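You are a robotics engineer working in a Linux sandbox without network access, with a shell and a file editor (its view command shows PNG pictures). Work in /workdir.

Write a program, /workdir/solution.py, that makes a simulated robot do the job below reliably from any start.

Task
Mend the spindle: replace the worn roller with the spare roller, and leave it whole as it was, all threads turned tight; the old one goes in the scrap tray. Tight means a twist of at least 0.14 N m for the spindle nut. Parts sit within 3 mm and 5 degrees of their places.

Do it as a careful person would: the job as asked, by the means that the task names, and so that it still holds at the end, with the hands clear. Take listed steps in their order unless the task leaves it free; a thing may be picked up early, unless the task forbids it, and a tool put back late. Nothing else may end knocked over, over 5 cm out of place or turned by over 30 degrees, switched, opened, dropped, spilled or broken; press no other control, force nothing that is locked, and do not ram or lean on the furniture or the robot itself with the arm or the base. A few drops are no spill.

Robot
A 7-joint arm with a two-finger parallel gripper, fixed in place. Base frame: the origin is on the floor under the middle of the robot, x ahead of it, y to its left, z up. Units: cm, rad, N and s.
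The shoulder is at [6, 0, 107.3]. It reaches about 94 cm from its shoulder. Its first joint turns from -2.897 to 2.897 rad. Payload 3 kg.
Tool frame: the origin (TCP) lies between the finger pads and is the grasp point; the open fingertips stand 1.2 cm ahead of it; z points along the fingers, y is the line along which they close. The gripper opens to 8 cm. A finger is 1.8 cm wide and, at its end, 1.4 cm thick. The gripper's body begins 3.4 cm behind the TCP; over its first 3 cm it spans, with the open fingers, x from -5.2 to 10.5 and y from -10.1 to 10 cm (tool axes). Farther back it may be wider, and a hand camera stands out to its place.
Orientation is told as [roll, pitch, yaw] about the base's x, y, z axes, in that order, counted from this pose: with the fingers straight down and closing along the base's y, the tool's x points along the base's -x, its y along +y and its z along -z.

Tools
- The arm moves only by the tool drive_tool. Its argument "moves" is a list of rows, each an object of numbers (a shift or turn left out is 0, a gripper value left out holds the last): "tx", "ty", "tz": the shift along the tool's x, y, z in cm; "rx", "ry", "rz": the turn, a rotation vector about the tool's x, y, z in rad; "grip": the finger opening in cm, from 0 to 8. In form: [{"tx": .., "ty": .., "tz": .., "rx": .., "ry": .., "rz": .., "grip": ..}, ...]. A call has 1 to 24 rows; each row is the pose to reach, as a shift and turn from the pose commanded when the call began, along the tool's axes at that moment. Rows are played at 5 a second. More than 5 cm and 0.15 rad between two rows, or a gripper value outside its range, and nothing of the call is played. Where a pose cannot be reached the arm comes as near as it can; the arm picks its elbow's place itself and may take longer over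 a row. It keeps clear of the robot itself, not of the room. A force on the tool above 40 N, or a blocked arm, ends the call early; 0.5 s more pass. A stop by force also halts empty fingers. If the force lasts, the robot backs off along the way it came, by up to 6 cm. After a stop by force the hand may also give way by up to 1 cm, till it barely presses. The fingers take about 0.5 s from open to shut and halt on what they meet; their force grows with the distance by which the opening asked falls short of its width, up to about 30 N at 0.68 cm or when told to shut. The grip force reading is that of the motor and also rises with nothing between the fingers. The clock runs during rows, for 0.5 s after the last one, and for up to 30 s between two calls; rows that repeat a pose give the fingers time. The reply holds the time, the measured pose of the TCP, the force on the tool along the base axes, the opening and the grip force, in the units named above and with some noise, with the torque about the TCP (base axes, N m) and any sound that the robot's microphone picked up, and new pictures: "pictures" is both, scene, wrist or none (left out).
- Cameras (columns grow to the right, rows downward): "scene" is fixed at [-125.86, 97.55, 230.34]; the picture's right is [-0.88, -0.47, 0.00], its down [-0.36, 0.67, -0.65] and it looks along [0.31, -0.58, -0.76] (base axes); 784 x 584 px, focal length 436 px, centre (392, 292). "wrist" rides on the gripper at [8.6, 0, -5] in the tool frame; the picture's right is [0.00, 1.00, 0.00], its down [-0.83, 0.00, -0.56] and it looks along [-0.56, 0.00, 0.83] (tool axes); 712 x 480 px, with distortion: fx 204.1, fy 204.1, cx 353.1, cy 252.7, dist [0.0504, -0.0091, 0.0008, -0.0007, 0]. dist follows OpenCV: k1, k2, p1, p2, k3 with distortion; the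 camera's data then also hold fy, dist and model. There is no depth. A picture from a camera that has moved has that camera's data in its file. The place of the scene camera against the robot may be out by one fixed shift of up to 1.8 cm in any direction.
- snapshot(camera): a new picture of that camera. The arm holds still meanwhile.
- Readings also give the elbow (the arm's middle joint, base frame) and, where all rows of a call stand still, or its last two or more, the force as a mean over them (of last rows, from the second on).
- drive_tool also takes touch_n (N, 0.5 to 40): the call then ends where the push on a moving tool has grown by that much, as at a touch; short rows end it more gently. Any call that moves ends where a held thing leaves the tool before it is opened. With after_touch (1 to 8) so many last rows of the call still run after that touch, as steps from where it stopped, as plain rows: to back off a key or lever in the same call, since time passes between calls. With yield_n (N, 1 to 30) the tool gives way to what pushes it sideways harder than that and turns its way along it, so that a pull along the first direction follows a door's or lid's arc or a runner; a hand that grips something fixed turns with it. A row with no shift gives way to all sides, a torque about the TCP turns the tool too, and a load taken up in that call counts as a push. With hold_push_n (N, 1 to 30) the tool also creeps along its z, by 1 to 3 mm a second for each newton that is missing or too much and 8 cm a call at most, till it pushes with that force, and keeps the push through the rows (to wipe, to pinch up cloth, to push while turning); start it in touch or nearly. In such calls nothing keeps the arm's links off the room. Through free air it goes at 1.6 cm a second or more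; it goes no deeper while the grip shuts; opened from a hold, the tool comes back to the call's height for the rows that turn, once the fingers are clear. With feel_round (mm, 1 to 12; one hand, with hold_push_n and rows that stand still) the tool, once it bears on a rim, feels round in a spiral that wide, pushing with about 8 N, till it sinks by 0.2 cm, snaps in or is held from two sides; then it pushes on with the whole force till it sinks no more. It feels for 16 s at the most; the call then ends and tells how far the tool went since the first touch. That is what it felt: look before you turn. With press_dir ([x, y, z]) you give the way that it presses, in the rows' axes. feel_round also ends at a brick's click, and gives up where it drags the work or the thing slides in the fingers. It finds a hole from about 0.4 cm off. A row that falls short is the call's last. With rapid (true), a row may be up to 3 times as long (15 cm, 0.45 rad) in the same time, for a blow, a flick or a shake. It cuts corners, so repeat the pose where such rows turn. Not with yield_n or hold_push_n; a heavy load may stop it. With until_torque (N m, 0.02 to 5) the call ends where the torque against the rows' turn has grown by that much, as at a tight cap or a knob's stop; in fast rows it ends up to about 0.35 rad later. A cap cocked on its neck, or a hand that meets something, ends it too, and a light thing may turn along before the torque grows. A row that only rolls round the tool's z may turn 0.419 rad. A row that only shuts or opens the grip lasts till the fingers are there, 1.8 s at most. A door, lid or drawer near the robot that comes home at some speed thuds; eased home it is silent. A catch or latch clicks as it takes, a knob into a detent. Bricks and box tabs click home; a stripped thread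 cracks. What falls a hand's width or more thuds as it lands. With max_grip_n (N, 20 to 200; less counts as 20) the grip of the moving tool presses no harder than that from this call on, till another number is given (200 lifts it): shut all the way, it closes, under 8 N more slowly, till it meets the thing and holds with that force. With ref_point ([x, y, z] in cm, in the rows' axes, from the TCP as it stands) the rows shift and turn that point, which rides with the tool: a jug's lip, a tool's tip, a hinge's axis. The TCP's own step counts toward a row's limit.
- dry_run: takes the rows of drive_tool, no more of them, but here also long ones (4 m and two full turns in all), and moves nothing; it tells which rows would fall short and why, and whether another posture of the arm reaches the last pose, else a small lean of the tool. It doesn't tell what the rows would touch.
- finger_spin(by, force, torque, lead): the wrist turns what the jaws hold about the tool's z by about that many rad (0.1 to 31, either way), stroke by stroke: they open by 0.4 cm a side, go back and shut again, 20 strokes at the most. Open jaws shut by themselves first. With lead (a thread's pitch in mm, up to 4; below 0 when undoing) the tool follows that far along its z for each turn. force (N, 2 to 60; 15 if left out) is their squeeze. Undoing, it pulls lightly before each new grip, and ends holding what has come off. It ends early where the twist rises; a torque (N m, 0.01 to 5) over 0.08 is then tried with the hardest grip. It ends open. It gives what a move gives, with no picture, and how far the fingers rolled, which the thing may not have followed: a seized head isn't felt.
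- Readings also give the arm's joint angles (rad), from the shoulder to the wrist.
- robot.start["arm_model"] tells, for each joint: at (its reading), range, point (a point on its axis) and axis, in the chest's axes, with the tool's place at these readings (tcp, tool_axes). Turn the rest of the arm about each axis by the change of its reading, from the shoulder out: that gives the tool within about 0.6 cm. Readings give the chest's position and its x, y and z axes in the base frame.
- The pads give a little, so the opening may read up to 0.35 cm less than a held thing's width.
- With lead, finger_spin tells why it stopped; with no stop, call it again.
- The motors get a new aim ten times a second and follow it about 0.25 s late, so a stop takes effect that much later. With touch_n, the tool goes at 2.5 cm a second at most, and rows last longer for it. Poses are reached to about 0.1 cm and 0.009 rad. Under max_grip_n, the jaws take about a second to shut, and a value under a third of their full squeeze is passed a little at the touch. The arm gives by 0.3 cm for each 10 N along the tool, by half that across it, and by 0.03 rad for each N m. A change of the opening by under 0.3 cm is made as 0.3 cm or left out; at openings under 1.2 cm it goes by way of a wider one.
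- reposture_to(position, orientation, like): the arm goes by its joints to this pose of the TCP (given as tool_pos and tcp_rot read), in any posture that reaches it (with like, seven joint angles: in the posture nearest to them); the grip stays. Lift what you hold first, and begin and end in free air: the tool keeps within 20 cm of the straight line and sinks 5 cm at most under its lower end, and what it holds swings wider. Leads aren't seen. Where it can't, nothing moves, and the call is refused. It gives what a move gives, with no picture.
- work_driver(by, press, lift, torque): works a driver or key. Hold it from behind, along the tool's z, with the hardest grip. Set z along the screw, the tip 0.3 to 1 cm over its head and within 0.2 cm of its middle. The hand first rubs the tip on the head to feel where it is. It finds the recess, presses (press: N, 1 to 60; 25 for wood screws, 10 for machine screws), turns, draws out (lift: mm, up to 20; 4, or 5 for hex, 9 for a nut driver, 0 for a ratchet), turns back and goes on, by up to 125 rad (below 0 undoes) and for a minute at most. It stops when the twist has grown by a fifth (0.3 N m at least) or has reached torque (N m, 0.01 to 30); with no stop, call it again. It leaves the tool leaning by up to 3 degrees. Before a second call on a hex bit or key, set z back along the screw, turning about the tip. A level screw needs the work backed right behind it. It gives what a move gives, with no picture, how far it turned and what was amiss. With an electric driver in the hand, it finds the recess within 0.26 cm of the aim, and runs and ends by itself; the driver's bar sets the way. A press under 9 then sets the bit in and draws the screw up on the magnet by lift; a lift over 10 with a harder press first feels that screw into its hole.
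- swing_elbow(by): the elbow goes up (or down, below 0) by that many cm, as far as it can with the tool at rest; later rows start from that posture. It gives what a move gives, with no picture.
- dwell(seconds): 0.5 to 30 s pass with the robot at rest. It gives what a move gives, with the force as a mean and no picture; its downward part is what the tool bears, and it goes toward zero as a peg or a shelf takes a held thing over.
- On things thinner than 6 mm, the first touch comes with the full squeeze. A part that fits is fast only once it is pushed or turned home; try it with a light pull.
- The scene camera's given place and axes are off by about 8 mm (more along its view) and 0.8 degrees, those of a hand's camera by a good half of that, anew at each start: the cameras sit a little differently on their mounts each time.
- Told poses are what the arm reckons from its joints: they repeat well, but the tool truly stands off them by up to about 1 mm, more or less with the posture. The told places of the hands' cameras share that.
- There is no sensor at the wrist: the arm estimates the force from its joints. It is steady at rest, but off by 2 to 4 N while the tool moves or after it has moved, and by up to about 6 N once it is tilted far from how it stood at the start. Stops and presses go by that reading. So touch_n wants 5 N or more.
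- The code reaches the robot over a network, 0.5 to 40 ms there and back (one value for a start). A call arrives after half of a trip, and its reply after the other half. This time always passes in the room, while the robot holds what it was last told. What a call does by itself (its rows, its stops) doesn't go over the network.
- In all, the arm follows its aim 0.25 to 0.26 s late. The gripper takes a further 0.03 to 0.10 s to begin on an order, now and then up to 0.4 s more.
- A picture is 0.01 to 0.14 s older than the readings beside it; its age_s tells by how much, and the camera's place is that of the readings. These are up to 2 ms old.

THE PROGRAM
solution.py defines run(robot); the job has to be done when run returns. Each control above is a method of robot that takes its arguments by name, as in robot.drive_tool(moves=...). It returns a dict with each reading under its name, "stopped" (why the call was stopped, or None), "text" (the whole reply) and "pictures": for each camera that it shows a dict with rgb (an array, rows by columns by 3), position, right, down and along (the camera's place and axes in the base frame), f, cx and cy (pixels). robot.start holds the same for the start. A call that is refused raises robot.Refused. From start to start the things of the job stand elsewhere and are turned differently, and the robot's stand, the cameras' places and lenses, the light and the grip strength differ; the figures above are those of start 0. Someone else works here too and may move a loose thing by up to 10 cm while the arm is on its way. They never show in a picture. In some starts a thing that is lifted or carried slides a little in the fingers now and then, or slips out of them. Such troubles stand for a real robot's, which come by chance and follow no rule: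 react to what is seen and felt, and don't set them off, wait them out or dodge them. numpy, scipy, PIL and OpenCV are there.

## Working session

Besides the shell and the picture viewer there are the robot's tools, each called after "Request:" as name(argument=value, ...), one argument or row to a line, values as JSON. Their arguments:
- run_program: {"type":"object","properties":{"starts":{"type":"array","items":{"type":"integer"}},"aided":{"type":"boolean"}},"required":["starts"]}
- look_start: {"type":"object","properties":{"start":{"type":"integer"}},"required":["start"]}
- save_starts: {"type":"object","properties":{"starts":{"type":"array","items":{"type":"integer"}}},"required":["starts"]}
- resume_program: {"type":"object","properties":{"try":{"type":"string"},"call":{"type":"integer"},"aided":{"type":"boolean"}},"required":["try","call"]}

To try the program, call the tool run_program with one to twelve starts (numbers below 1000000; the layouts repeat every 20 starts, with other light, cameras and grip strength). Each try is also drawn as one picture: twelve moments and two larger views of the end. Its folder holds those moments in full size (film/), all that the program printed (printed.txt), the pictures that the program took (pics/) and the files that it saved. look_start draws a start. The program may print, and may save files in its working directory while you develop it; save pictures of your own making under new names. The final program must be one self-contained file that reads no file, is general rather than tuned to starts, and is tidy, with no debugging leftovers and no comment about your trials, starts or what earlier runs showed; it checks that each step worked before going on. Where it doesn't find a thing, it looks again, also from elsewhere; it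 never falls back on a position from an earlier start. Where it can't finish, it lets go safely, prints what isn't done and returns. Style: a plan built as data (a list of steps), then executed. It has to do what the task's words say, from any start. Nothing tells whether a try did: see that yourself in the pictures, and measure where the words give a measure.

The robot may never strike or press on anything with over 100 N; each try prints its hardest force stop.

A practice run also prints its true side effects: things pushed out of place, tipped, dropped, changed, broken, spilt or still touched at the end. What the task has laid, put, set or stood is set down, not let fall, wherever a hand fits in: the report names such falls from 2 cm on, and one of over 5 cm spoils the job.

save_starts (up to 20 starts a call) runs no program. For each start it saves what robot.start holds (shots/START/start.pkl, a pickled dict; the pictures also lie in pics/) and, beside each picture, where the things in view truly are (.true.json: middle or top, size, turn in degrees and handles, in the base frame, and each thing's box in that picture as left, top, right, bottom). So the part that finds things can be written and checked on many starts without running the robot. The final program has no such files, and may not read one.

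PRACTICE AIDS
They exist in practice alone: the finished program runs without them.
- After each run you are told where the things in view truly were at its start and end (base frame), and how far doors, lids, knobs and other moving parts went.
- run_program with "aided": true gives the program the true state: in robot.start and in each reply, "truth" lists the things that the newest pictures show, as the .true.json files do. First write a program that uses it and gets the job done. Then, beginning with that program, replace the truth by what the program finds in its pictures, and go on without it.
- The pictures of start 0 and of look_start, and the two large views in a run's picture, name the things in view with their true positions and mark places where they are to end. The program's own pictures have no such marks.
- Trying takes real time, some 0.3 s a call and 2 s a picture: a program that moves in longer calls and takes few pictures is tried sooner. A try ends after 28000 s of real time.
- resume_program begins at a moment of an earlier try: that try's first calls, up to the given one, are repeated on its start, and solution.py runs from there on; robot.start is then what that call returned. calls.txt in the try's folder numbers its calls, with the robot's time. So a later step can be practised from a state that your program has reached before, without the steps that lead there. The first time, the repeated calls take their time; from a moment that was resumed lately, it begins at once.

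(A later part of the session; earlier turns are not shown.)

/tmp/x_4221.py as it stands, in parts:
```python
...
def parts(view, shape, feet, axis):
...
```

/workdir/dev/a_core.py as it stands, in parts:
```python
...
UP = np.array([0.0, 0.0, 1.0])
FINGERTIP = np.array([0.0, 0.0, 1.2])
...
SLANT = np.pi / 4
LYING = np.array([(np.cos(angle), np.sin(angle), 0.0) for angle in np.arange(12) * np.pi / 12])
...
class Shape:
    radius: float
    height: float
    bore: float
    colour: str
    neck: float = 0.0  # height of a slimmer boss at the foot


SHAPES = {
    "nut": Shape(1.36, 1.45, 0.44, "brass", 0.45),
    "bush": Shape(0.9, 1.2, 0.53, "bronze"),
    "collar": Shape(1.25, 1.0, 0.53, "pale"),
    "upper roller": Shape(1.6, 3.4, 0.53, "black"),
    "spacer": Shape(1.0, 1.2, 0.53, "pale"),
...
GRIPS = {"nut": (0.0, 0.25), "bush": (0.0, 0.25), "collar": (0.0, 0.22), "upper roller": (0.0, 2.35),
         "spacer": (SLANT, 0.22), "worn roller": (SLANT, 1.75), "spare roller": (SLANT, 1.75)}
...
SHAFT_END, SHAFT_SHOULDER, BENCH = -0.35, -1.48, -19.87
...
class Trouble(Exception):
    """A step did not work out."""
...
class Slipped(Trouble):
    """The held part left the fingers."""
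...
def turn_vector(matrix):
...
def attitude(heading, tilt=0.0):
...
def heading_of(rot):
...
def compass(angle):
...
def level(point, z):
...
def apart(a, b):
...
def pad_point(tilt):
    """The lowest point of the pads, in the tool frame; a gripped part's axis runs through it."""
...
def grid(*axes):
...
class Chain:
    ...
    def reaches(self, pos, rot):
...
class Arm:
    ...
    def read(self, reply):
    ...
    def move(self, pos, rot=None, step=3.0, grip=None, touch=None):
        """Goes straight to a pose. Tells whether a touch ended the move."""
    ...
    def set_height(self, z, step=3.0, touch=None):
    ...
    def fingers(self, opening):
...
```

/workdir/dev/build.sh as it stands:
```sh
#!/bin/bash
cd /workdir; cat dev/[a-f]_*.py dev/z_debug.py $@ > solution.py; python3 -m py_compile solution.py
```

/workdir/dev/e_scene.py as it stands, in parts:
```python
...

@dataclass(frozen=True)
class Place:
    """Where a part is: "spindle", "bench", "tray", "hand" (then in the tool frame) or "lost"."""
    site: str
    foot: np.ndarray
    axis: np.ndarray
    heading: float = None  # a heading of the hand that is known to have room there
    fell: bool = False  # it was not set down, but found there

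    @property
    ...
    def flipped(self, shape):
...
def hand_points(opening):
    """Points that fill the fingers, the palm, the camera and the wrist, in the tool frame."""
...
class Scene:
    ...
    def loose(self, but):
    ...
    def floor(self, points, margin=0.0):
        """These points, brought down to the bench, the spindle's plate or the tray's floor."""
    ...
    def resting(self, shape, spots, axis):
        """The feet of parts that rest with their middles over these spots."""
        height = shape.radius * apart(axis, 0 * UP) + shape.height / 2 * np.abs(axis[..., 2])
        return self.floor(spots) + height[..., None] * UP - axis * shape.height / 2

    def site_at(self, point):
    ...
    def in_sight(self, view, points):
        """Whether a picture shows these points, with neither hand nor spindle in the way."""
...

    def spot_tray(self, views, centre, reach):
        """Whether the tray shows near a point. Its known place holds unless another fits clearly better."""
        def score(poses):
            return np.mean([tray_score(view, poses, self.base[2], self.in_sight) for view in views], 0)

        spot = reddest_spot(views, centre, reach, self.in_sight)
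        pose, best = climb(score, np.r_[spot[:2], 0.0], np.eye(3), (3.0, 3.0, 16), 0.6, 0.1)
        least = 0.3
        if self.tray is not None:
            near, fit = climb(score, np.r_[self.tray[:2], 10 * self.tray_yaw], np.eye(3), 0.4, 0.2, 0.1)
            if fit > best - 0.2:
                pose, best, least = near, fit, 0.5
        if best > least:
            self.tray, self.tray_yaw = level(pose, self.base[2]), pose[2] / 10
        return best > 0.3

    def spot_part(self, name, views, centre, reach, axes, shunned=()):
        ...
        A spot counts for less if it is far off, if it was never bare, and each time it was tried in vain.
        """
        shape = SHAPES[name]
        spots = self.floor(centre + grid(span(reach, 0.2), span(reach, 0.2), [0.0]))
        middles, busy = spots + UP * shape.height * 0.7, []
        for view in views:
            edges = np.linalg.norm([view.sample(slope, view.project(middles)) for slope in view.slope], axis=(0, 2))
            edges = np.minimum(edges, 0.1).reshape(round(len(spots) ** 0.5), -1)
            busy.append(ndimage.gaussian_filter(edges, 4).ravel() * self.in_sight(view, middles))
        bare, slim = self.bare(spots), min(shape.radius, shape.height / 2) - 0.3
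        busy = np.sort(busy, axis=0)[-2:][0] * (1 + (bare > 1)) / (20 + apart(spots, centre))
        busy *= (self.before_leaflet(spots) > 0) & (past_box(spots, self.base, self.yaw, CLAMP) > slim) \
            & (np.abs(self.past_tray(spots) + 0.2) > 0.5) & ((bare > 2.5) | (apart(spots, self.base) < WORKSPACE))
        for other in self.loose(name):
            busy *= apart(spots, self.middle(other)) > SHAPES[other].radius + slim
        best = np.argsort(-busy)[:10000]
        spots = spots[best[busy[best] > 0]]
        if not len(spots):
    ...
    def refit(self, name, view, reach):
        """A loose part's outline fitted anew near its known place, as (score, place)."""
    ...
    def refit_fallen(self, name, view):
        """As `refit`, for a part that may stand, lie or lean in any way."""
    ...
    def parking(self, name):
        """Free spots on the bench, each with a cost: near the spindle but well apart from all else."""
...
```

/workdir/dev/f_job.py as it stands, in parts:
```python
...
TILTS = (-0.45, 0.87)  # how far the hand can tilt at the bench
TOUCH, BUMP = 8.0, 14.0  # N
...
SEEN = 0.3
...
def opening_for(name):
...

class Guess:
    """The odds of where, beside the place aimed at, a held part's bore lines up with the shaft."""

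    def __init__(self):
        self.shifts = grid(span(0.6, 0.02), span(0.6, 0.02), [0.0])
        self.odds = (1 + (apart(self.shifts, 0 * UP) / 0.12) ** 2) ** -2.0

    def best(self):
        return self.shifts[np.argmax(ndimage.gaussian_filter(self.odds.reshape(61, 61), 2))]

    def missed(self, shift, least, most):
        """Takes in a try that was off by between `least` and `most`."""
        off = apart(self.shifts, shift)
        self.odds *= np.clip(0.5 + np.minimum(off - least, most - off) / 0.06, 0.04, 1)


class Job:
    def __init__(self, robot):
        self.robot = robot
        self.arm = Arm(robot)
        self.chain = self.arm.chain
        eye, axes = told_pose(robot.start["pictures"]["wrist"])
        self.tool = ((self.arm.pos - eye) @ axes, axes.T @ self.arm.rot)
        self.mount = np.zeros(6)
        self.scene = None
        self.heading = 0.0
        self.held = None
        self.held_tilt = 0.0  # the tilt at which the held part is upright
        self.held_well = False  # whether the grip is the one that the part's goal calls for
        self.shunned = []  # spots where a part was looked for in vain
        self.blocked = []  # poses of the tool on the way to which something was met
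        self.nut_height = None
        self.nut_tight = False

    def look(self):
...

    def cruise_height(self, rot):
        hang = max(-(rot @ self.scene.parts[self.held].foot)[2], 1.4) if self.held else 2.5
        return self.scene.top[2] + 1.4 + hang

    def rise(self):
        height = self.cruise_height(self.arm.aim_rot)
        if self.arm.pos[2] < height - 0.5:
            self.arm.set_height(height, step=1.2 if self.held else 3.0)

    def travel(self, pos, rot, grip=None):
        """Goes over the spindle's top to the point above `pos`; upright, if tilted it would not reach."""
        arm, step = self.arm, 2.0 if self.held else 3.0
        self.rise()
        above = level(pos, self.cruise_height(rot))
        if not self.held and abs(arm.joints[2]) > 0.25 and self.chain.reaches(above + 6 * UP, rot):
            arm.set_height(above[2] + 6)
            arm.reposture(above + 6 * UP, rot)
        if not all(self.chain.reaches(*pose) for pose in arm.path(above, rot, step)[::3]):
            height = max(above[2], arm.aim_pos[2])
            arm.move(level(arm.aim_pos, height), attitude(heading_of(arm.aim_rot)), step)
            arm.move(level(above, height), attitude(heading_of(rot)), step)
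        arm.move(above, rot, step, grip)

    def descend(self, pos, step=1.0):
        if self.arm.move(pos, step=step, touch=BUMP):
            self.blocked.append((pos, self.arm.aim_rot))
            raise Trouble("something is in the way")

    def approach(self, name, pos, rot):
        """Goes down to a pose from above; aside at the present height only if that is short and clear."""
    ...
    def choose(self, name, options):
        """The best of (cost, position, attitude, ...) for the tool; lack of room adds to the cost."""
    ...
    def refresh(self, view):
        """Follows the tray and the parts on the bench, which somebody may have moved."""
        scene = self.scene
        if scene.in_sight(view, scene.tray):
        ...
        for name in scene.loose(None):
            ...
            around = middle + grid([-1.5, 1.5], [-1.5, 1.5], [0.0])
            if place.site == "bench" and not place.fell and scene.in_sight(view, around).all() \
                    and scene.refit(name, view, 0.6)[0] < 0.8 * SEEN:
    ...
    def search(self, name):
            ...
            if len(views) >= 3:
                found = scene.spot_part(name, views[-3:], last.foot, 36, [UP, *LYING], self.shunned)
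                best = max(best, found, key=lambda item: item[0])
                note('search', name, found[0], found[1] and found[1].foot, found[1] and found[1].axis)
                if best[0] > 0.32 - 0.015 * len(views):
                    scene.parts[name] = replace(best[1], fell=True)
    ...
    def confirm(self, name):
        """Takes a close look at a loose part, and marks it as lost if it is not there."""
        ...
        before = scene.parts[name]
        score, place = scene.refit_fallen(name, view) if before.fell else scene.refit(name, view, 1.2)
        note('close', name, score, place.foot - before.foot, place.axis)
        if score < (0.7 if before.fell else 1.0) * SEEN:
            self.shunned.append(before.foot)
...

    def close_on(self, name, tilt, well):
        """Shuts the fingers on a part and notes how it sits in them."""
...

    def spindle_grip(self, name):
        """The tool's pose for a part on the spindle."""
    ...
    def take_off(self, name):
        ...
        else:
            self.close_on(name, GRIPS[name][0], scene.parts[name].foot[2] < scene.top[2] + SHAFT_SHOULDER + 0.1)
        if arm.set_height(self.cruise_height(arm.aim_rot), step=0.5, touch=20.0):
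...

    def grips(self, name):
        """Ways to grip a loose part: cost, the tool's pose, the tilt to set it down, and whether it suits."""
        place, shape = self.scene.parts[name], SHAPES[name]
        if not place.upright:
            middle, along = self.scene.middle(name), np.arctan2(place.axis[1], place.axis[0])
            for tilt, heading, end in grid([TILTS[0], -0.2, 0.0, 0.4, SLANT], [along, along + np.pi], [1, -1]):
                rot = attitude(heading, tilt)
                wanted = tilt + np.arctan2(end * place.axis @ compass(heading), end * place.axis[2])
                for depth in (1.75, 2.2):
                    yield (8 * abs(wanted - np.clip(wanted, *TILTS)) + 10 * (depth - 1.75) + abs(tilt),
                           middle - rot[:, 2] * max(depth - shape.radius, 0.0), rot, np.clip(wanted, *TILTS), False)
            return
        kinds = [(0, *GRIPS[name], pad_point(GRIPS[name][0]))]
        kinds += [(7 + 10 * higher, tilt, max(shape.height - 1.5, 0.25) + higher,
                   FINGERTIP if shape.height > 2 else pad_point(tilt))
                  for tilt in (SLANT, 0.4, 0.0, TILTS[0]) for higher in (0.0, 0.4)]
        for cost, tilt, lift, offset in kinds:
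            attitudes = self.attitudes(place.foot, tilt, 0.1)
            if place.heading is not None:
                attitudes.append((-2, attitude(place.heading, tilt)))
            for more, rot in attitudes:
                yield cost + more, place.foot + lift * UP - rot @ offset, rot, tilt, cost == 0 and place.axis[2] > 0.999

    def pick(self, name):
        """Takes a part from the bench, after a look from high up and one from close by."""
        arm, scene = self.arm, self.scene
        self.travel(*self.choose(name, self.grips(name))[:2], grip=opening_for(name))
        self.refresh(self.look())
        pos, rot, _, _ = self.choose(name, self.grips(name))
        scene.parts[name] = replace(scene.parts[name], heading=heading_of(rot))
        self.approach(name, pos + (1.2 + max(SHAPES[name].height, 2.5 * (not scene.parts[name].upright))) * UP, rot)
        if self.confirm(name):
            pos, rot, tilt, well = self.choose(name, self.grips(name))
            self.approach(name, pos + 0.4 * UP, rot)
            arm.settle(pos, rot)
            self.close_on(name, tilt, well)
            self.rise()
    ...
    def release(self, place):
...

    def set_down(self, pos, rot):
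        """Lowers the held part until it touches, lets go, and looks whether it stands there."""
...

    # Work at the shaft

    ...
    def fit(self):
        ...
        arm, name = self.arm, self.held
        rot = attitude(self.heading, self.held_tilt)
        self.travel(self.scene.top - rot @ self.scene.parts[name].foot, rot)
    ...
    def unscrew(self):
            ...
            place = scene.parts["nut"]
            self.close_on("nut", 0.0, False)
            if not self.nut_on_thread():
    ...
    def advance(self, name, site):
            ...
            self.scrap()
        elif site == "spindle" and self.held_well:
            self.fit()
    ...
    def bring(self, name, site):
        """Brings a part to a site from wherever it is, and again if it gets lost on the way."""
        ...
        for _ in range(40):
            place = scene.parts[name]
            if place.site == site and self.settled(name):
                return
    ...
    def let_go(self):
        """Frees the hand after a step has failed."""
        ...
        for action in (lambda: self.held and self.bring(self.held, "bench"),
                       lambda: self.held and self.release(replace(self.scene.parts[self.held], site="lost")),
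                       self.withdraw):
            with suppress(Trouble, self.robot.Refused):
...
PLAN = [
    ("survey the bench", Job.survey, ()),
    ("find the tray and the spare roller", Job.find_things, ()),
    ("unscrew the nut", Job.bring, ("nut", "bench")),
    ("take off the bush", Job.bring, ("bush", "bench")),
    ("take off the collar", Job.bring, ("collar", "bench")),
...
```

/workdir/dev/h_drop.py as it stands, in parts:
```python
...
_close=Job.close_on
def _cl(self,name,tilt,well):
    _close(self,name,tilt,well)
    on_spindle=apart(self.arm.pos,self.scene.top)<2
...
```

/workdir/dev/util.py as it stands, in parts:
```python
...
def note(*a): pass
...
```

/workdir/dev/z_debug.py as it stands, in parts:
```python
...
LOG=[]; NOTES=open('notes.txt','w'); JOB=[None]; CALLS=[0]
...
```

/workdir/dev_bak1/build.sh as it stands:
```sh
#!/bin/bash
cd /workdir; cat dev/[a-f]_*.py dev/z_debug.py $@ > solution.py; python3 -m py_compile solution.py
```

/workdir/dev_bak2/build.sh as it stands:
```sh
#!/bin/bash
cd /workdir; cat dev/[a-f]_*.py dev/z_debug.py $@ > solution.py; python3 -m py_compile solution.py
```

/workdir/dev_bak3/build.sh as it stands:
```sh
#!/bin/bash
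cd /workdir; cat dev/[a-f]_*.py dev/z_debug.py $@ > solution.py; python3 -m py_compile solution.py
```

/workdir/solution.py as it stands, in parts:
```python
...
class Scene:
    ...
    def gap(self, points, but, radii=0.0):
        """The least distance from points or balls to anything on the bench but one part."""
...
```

View /tmp/m.png

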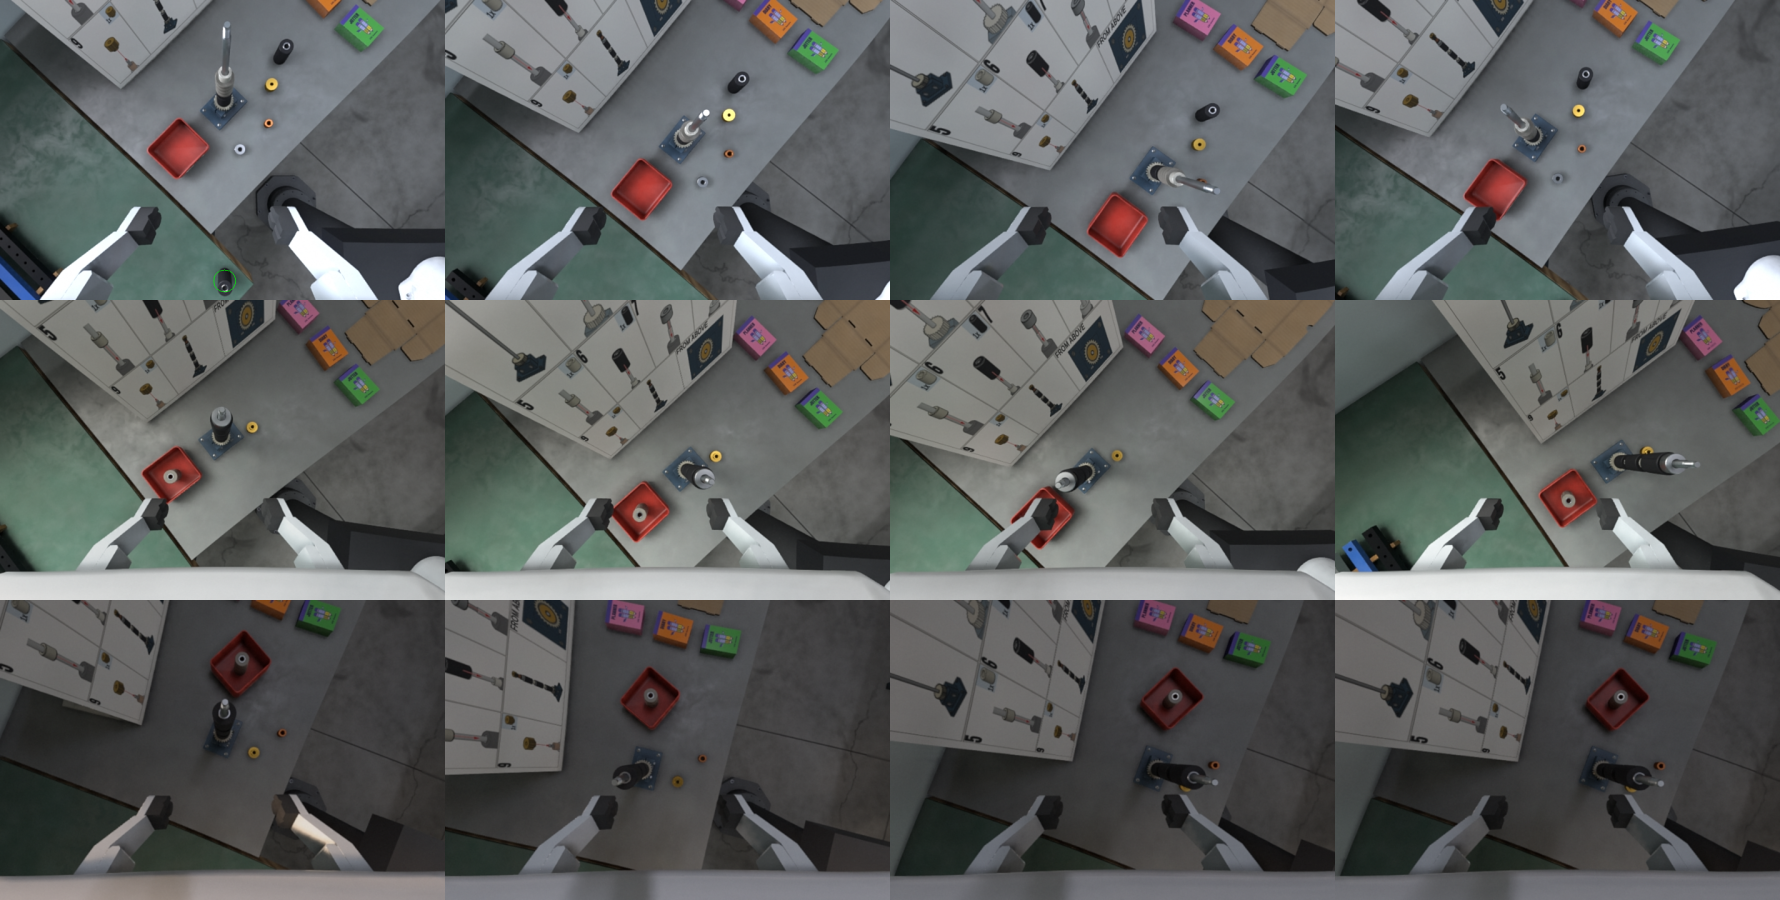

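```bash
cd /workdir; python3 - <<'EOF'
def sub(f,a,b,n=1):
    s=open(f).read(); assert s.count(a)>=1,(f,a); s=s.replace(a,b,n); open(f,'w').write(s)
def between(f,a,b,new):
    s=open(f).read(); i=s.index(a); j=s.index(b,i); open(f,'w').write(s[:i]+new+s[j:])
D,E,F='dev/d_find.py','dev/e_scene.py','dev/f_job.py'
sub(E,'''    def spot_tray(self''','''    def behind_parts(self, view, points, but):
        """Whether any loose part but one covers these points in a picture."""
        rays = (points - view.pos) / np.linalg.norm(points - view.pos, axis=-1, keepdims=True)
        covered = np.zeros(len(points), bool)
        for name in self.loose(but):
            place, shape = self.parts[name], SHAPES[name]
            for share in (0.2, 0.6, 1.0):
                centre = place.foot + share * shape.height * place.axis
                covered |= np.linalg.norm(np.cross(rays, centre - view.pos), axis=-1) < shape.radius
        return covered

    def spot_tray(self''')
sub(E,'''            busy.append(ndimage.gaussian_filter(edges, 4).ravel() * self.in_sight(view, middles))
''','''            seen = self.in_sight(view, middles) & ~self.behind_parts(view, middles, name)
            busy.append(ndimage.gaussian_filter(edges, 4).ravel() * seen)
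''')
sub(F,'''last.foot, 36, [UP, *LYING], self.shunned)''','''last.foot, 42, [UP, *LYING], self.shunned)''')
sub(F,'''if best[0] > 0.32 - 0.015 * len(views):''','''if best[0] > max(0.36 - 0.025 * len(views), 0.18):''')
sub(F,'''        score, place = scene.refit_fallen(name, view) if before.fell else scene.refit(name, view, 1.2)
''','''        unsure = before.fell or not before.upright
        score, place = scene.refit_fallen(name, view) if unsure else scene.refit(name, view, 1.2)
''')
sub(F,'''(0.7 if before.fell else 1.0) * SEEN''','''(0.7 if unsure else 1.0) * SEEN''')

# grips
between(F,'    def grips(self, name):','    def pick(self, name):','''    def grips(self, name):
        """Ways to grip a loose part, as (cost, position, attitude, hold)."""
        place, shape = self.scene.parts[name], SHAPES[name]
        if not place.upright:
            yield from self.grips_lying(name)
            return
        kinds = [(0, *GRIPS[name], pad_point(GRIPS[name][0]))]
        kinds += [(7 + 10 * higher, tilt, max(shape.height - 1.5, 0.25) + higher,
                   FINGERTIP if shape.height > 2 else pad_point(tilt))
                  for tilt in (SLANT, 0.4, 0.0, TILTS[0]) for higher in (0.0, 0.4)]
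        for cost, tilt, lift, offset in kinds:
            attitudes = self.attitudes(place.foot, tilt, 0.1)
            if place.heading is not None:
                attitudes.append((-2, attitude(place.heading, tilt)))
            for more, rot in attitudes:
                yield (cost + more, place.foot + lift * UP - rot @ offset, rot,
                       Hold(place, tilt, cost == 0 and place.axis[2] > 0.999))

    def grips_lying(self, name):
        """Grips across a lying part, from which the hand can tilt it upright; scrap may stay lying."""
        place, shape, middle = self.scene.parts[name], SHAPES[name], self.scene.middle(name)
        along, scrap = np.arctan2(place.axis[1], place.axis[0]), name == "worn roller"
        headings = along + np.arange(0, 4, 1 if scrap else 2) * np.pi / 2
        for tilt, heading, depth in grid([TILTS[0], -0.2, 0.0, 0.4, SLANT], headings, [1.75, 2.2]):
            rot = attitude(heading, tilt)
            pos, cost = middle - rot[:, 2] * max(depth - shape.radius, 0.0), 10 * (depth - 1.75) + abs(tilt)
            if scrap:
                yield cost, pos, rot, Hold(place, tilt)
                continue
            for lie in (place, place.flipped(shape)):
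                wanted = tilt + np.arctan2(lie.axis @ compass(heading), lie.axis[2])
                possible = np.clip(wanted, *TILTS)
                yield cost + 8 * abs(wanted - possible), pos, rot, Hold(lie, possible)

''')
sub(F,'''        pos, rot, _, _ = self.choose(name, self.grips(name))''','''        pos, rot, _ = self.choose(name, self.grips(name))''')
sub(F,'''            pos, rot, tilt, well = self.choose(name, self.grips(name))''','''            pos, rot, hold = self.choose(name, self.grips(name))''')
sub(F,'''            self.close_on(name, tilt, well)''','''            self.close_on(name, hold)''')
between(F,'    def close_on(self','    def spindle_grip','''    def close_on(self, name, hold):
        """Shuts the fingers on a part and notes how it sits in them."""
        arm, place = self.arm, hold.place
        arm.fingers(0.0)
        note('closed', name, arm.opening, arm.reply['grasp_force'], arm.reply['wrist_force'], arm.joints)
        if abs(arm.opening - (2 * SHAPES[name].radius - 0.08)) > 0.35:
            arm.fingers(opening_for(name))
            self.scene.parts[name] = replace(place, site="lost")
            raise Trouble(f"the fingers missed the {name}")
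        self.held, self.hold, arm.held_width = name, hold, arm.opening
        axis, half = place.axis @ arm.rot, SHAPES[name].height / 2
        middle = ((place.foot - arm.pos) @ arm.rot + half * axis) * [1, 0, 1]
        self.scene.parts[name] = Place("hand", middle - half * axis, axis)

''')
sub(F,'''            self.close_on(name, GRIPS[name][0], scene.parts[name].foot[2] < scene.top[2] + SHAFT_SHOULDER + 0.1)''','''            place = scene.parts[name]
            self.close_on(name, Hold(place, GRIPS[name][0], place.foot[2] < scene.top[2] + SHAFT_SHOULDER + 0.1))''')
sub(F,'''self.close_on("nut", 0.0, False)''','''self.close_on("nut", Hold(place, 0.0))''')
sub(F,'''        self.held_tilt = 0.0  # the tilt at which the held part is upright
        self.held_well = False  # whether the grip is the one that the part's goal calls for
''','''        self.hold = None
''')
sub(F,'''class Guess:''','''@dataclass(frozen=True)
class Hold:
    """How a part is taken."""
    place: Place
    tilt: float  # the hand's tilt for carrying it and setting it down
    fits: bool = False  # whether it can go onto the shaft in this grip


class Guess:''')
sub(F,'''site == "spindle" and self.held_well''','''site == "spindle" and self.hold.fits''')
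sub(F,'''                self.held_well = False
''','''                if self.held:
                    self.hold = replace(self.hold, fits=False)
''')
sub(F,'''attitude(self.heading, self.held_tilt)''','''attitude(self.heading, self.hold.tilt)''')

between(F,'    def set_down(self','    # Work at the shaft','''    def standoff(self, rot):
        """From a spot on the floor to the tool, when the held part or else a fingertip is about to touch it."""
        grip, shape = self.scene.parts[self.held], SHAPES[self.held]
        axis = rot @ grip.axis
        offset = shape.resting_height(axis) * UP - axis * shape.height / 2 - rot @ grip.foot
        lowest = (offset + rot @ FINGERTIP)[2] - 0.9 * abs(rot[2, 0])
        return offset + max(0.15 - lowest, 0.0) * UP

    def set_down(self, pos, rot):
        """Lowers the held part until it touches, lets go, and looks how it rests there."""
        arm, scene, name = self.arm, self.scene, self.held
        self.descend(pos + 1.8 * UP, rot, step=2.0)
        if not arm.set_height(pos[2] - 1.0, step=0.15, touch=TOUCH):
            self.blocked.append((pos, rot))
            raise Trouble("there is nothing to set the part on")
        note('set down', self.held, arm.pos - pos, arm.reply['wrist_force'])
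        spot = scene.floor(arm.pos + arm.rot @ scene.middle(name))
        askew = (rot @ scene.parts[name].axis)[2] < 0.98
        self.release(Place(scene.site_at(spot), spot, UP, heading_of(rot), askew))
        arm.set_height(arm.pos[2] + 1.2 + SHAPES[name].height + 1.5 * askew, step=1.5)
        if self.confirm(name):
            scene.parts[name] = replace(scene.parts[name], fell=False)

    def park(self):
        """Sets the held part on a free spot of the bench, after a look whether that is still free."""
        name, scene, tried = self.held, self.scene, None
        ways = [(cost, self.standoff(rot), rot) for cost, rot in self.attitudes(scene.base, self.hold.tilt)]
        for _ in range(4):
            pos, rot = self.choose(name, [(cost + more, spot + offset, rot)
                                          for cost, spot in scene.parking(name) for more, offset, rot in ways])
            if tried is not None and apart(pos, tried) < 0.01:
                break
            self.travel(pos, rot)
            self.refresh(self.look())
            tried = pos
        self.set_down(pos, rot)

    def scrap(self):
        """Sets the held part in the tray, with a look at the tray from high up and one from closer by."""
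        scene, name = self.scene, self.held
        for height in (None, 16, 9, 9):
            pos, rot = self.choose(name, [
                (cost + apart(shift, 0 * UP), scene.floor(scene.tray + shift) + self.standoff(rot), rot)
                for cost, rot in self.attitudes(scene.tray, 0.8 * self.hold.tilt)
                for shift in grid([-1.5, 0, 1.5], [-1.5, 0, 1.5], [0])])
            carrying = attitude(heading_of(rot), self.hold.tilt)
            self.approach(name, level(pos, pos[2] + height if height else self.cruise_height(carrying)), carrying)
            view, before = self.look(), scene.tray
            if not scene.spot_tray([view], before, 14):
                self.blocked.append((pos, rot))
                raise Trouble("the tray is not to be seen")
            if height == 9 and apart(before, scene.tray) < 0.8:
                return self.set_down(pos, rot)
        raise Trouble("the tray does not stay in its place")

''')
sub(F,'''    def descend(self, pos, step=1.0):
        if self.arm.move(pos, step=step, touch=BUMP):''','''    def descend(self, pos, rot=None, step=1.0):
        if self.arm.move(pos, rot, step, touch=BUMP):''')
between(F,'    def cruise_height','    def rise','''    def cruise_height(self, rot):
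        """The tool's height at which it and its load pass over the spindle."""
        hang = max(self.standoff(rot)[2], 1.4) if self.held else 2.5
        return self.scene.top[2] + 1.4 + hang

''')
sub(F,'''        arm.move(above, rot, step, grip)

''','''        elif self.held:
            self.turn_clear_of_shaft(above, rot, step)
        arm.move(above, rot, step, grip)

    def turn_clear_of_shaft(self, goal, rot, step):
        """On a way to or from the spindle, keeps the hand's turn for the stretch that is not over it."""
        arm, top = self.arm, self.scene.top
        if np.linalg.norm(turn_vector(arm.aim_rot.T @ rot)) > 0.3 and apart(arm.aim_pos, goal) > 8:
            way = (goal - arm.aim_pos) / apart(goal, arm.aim_pos)
            if apart(arm.aim_pos, top) < 3:
                arm.move(arm.aim_pos + 7 * way, step=step)
            elif apart(goal, top) < 3:
                arm.move(goal - 7 * way, rot, step)

''')
sub(F,'''                       lambda: self.held and self.release(replace(self.scene.parts[self.held], site="lost")),
''','''                       lambda: self.held and self.arm.set_height(self.scene.base[2], step=0.5, touch=TOUCH),
                       lambda: self.held and self.release(self.hold.place),
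''')
sub(F,'''if place.site == "bench" and not place.fell and scene''','''if place.site == "bench" and place.upright and not place.fell and scene''')
sub(E,'''        height = shape.radius * apart(axis, 0 * UP) + shape.height / 2 * np.abs(axis[..., 2])
        return self.floor(spots) + height[..., None] * UP - axis * shape.height / 2''','''        return self.floor(spots) + shape.resting_height(axis)[..., None] * UP - axis * shape.height / 2''')
sub('dev/a_core.py','''slimmer boss at the foot
''','''slimmer boss at the foot

    def resting_height(self, axis):
        """How high over the floor the middle is when the part touches it."""
        return self.radius * np.hypot(axis[..., 0], axis[..., 1]) + self.height / 2 * np.abs(axis[..., 2])
''')
sub('dev/h_drop.py','''def _cl(self,name,tilt,well):
    _close(self,name,tilt,well)''','''def _cl(self,name,hold):
    _close(self,name,hold)''')
EOF
grep -n "held_tilt\|held_well\|self.plain\|self.spots" dev/[a-f]_*.py; ls runs/015_start1 runs/016_start1; cat runs/019_start17/calls.txt | sed -n 130,146p
```

```text
runs/015_start1:
calls.txt
film
film.png
log.pkl
pics
printed.txt
solution.py

runs/016_start1:
calls.txt
film
film.png
pics
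printed.txt
solution.py
130 389.3 s snapshot
131 393.8 s drive_tool
132 394.6 s drive_tool
133 395.9 s drive_tool
134 400.4 s drive_tool
135 406.8 s drive_tool
136 407.9 s drive_tool
137 408.6 s drive_tool
138 409.8 s drive_tool
139 411.1 s reposture_to
140 412.0 s drive_tool
141 412.0 s snapshot
142 413.4 s drive_tool
143 413.4 s snapshot
144 414.7 s drive_tool
145 414.8 s snapshot
146 429.5 s drive_tool
```

```bash
cd /workdir; cat > dev/h_tumble.py <<'EOF'

# ---- development only: forced tumbles
_RNG=np.random.default_rng(); _N={}
_sd=Job.set_down
def _tumble(self,pos,rot):
    name=self.held; arm=self.arm
    if _N.get(name,0)<(3 if name=='nut' else 1) and self.scene.parts[name].axis@rot[2]>0.95:
        _N[name]=_N.get(name,0)+1
        t=self.hold.tilt; t2=t+(_RNG.uniform(1.0,1.35) if t<0.4 else -_RNG.uniform(1.0,1.4))
        r2=attitude(heading_of(rot),t2); hand=hand_points(opening_for(name))
        for h in (3,4,5,6,8,10,13,17):
            if self.scene.gap(pos+h*UP+hand@r2.T,name)>0.8 and self.scene.gap(pos+h*UP+hand@attitude(heading_of(rot),(t+t2)/2).T,name)>0.8 and self.chain.reaches(pos+h*UP,r2):
                arm.move(pos+h*UP,rot,2.0,touch=BUMP); arm.move(pos+h*UP,r2,2.0,touch=BUMP)
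                note('FORCED',name,h,t2-t); raise Slipped('forced')
    return _sd(self,pos,rot)
Job.set_down=_tumble
def _bring(self,name,site):
    try:
        self.bring(name,site)
        if name=='nut':
            while _N.get(name,0)<3 and self.scene.parts[name].site=='bench':
                n=_N.get(name,0); self.pick(name); self.bring(name,site)
                if _N.get(name,0)==n: break
        t=LOG[-1]['truth'] or []
        m=self.scene.middle(name)
        t=[x for x in t if 'centre' in x and apart(x['centre'],m)<2.5]
        note('RESULT',name,self.scene.parts[name].site,m,[(x['name'],x['centre'],x.get('tilt')) for x in t])
    except Trouble as e:
        note('RESULT',name,'FAILED',e); self.let_go()
        if self.scene.parts[name].site=='spindle': raise
PLAN[2:]=[(w,_bring,a) for w,_,a in PLAN[2:8]]+PLAN[-2:]
EOF
dev/build.sh dev/h_tumble.py
```

```text
(no output)
```

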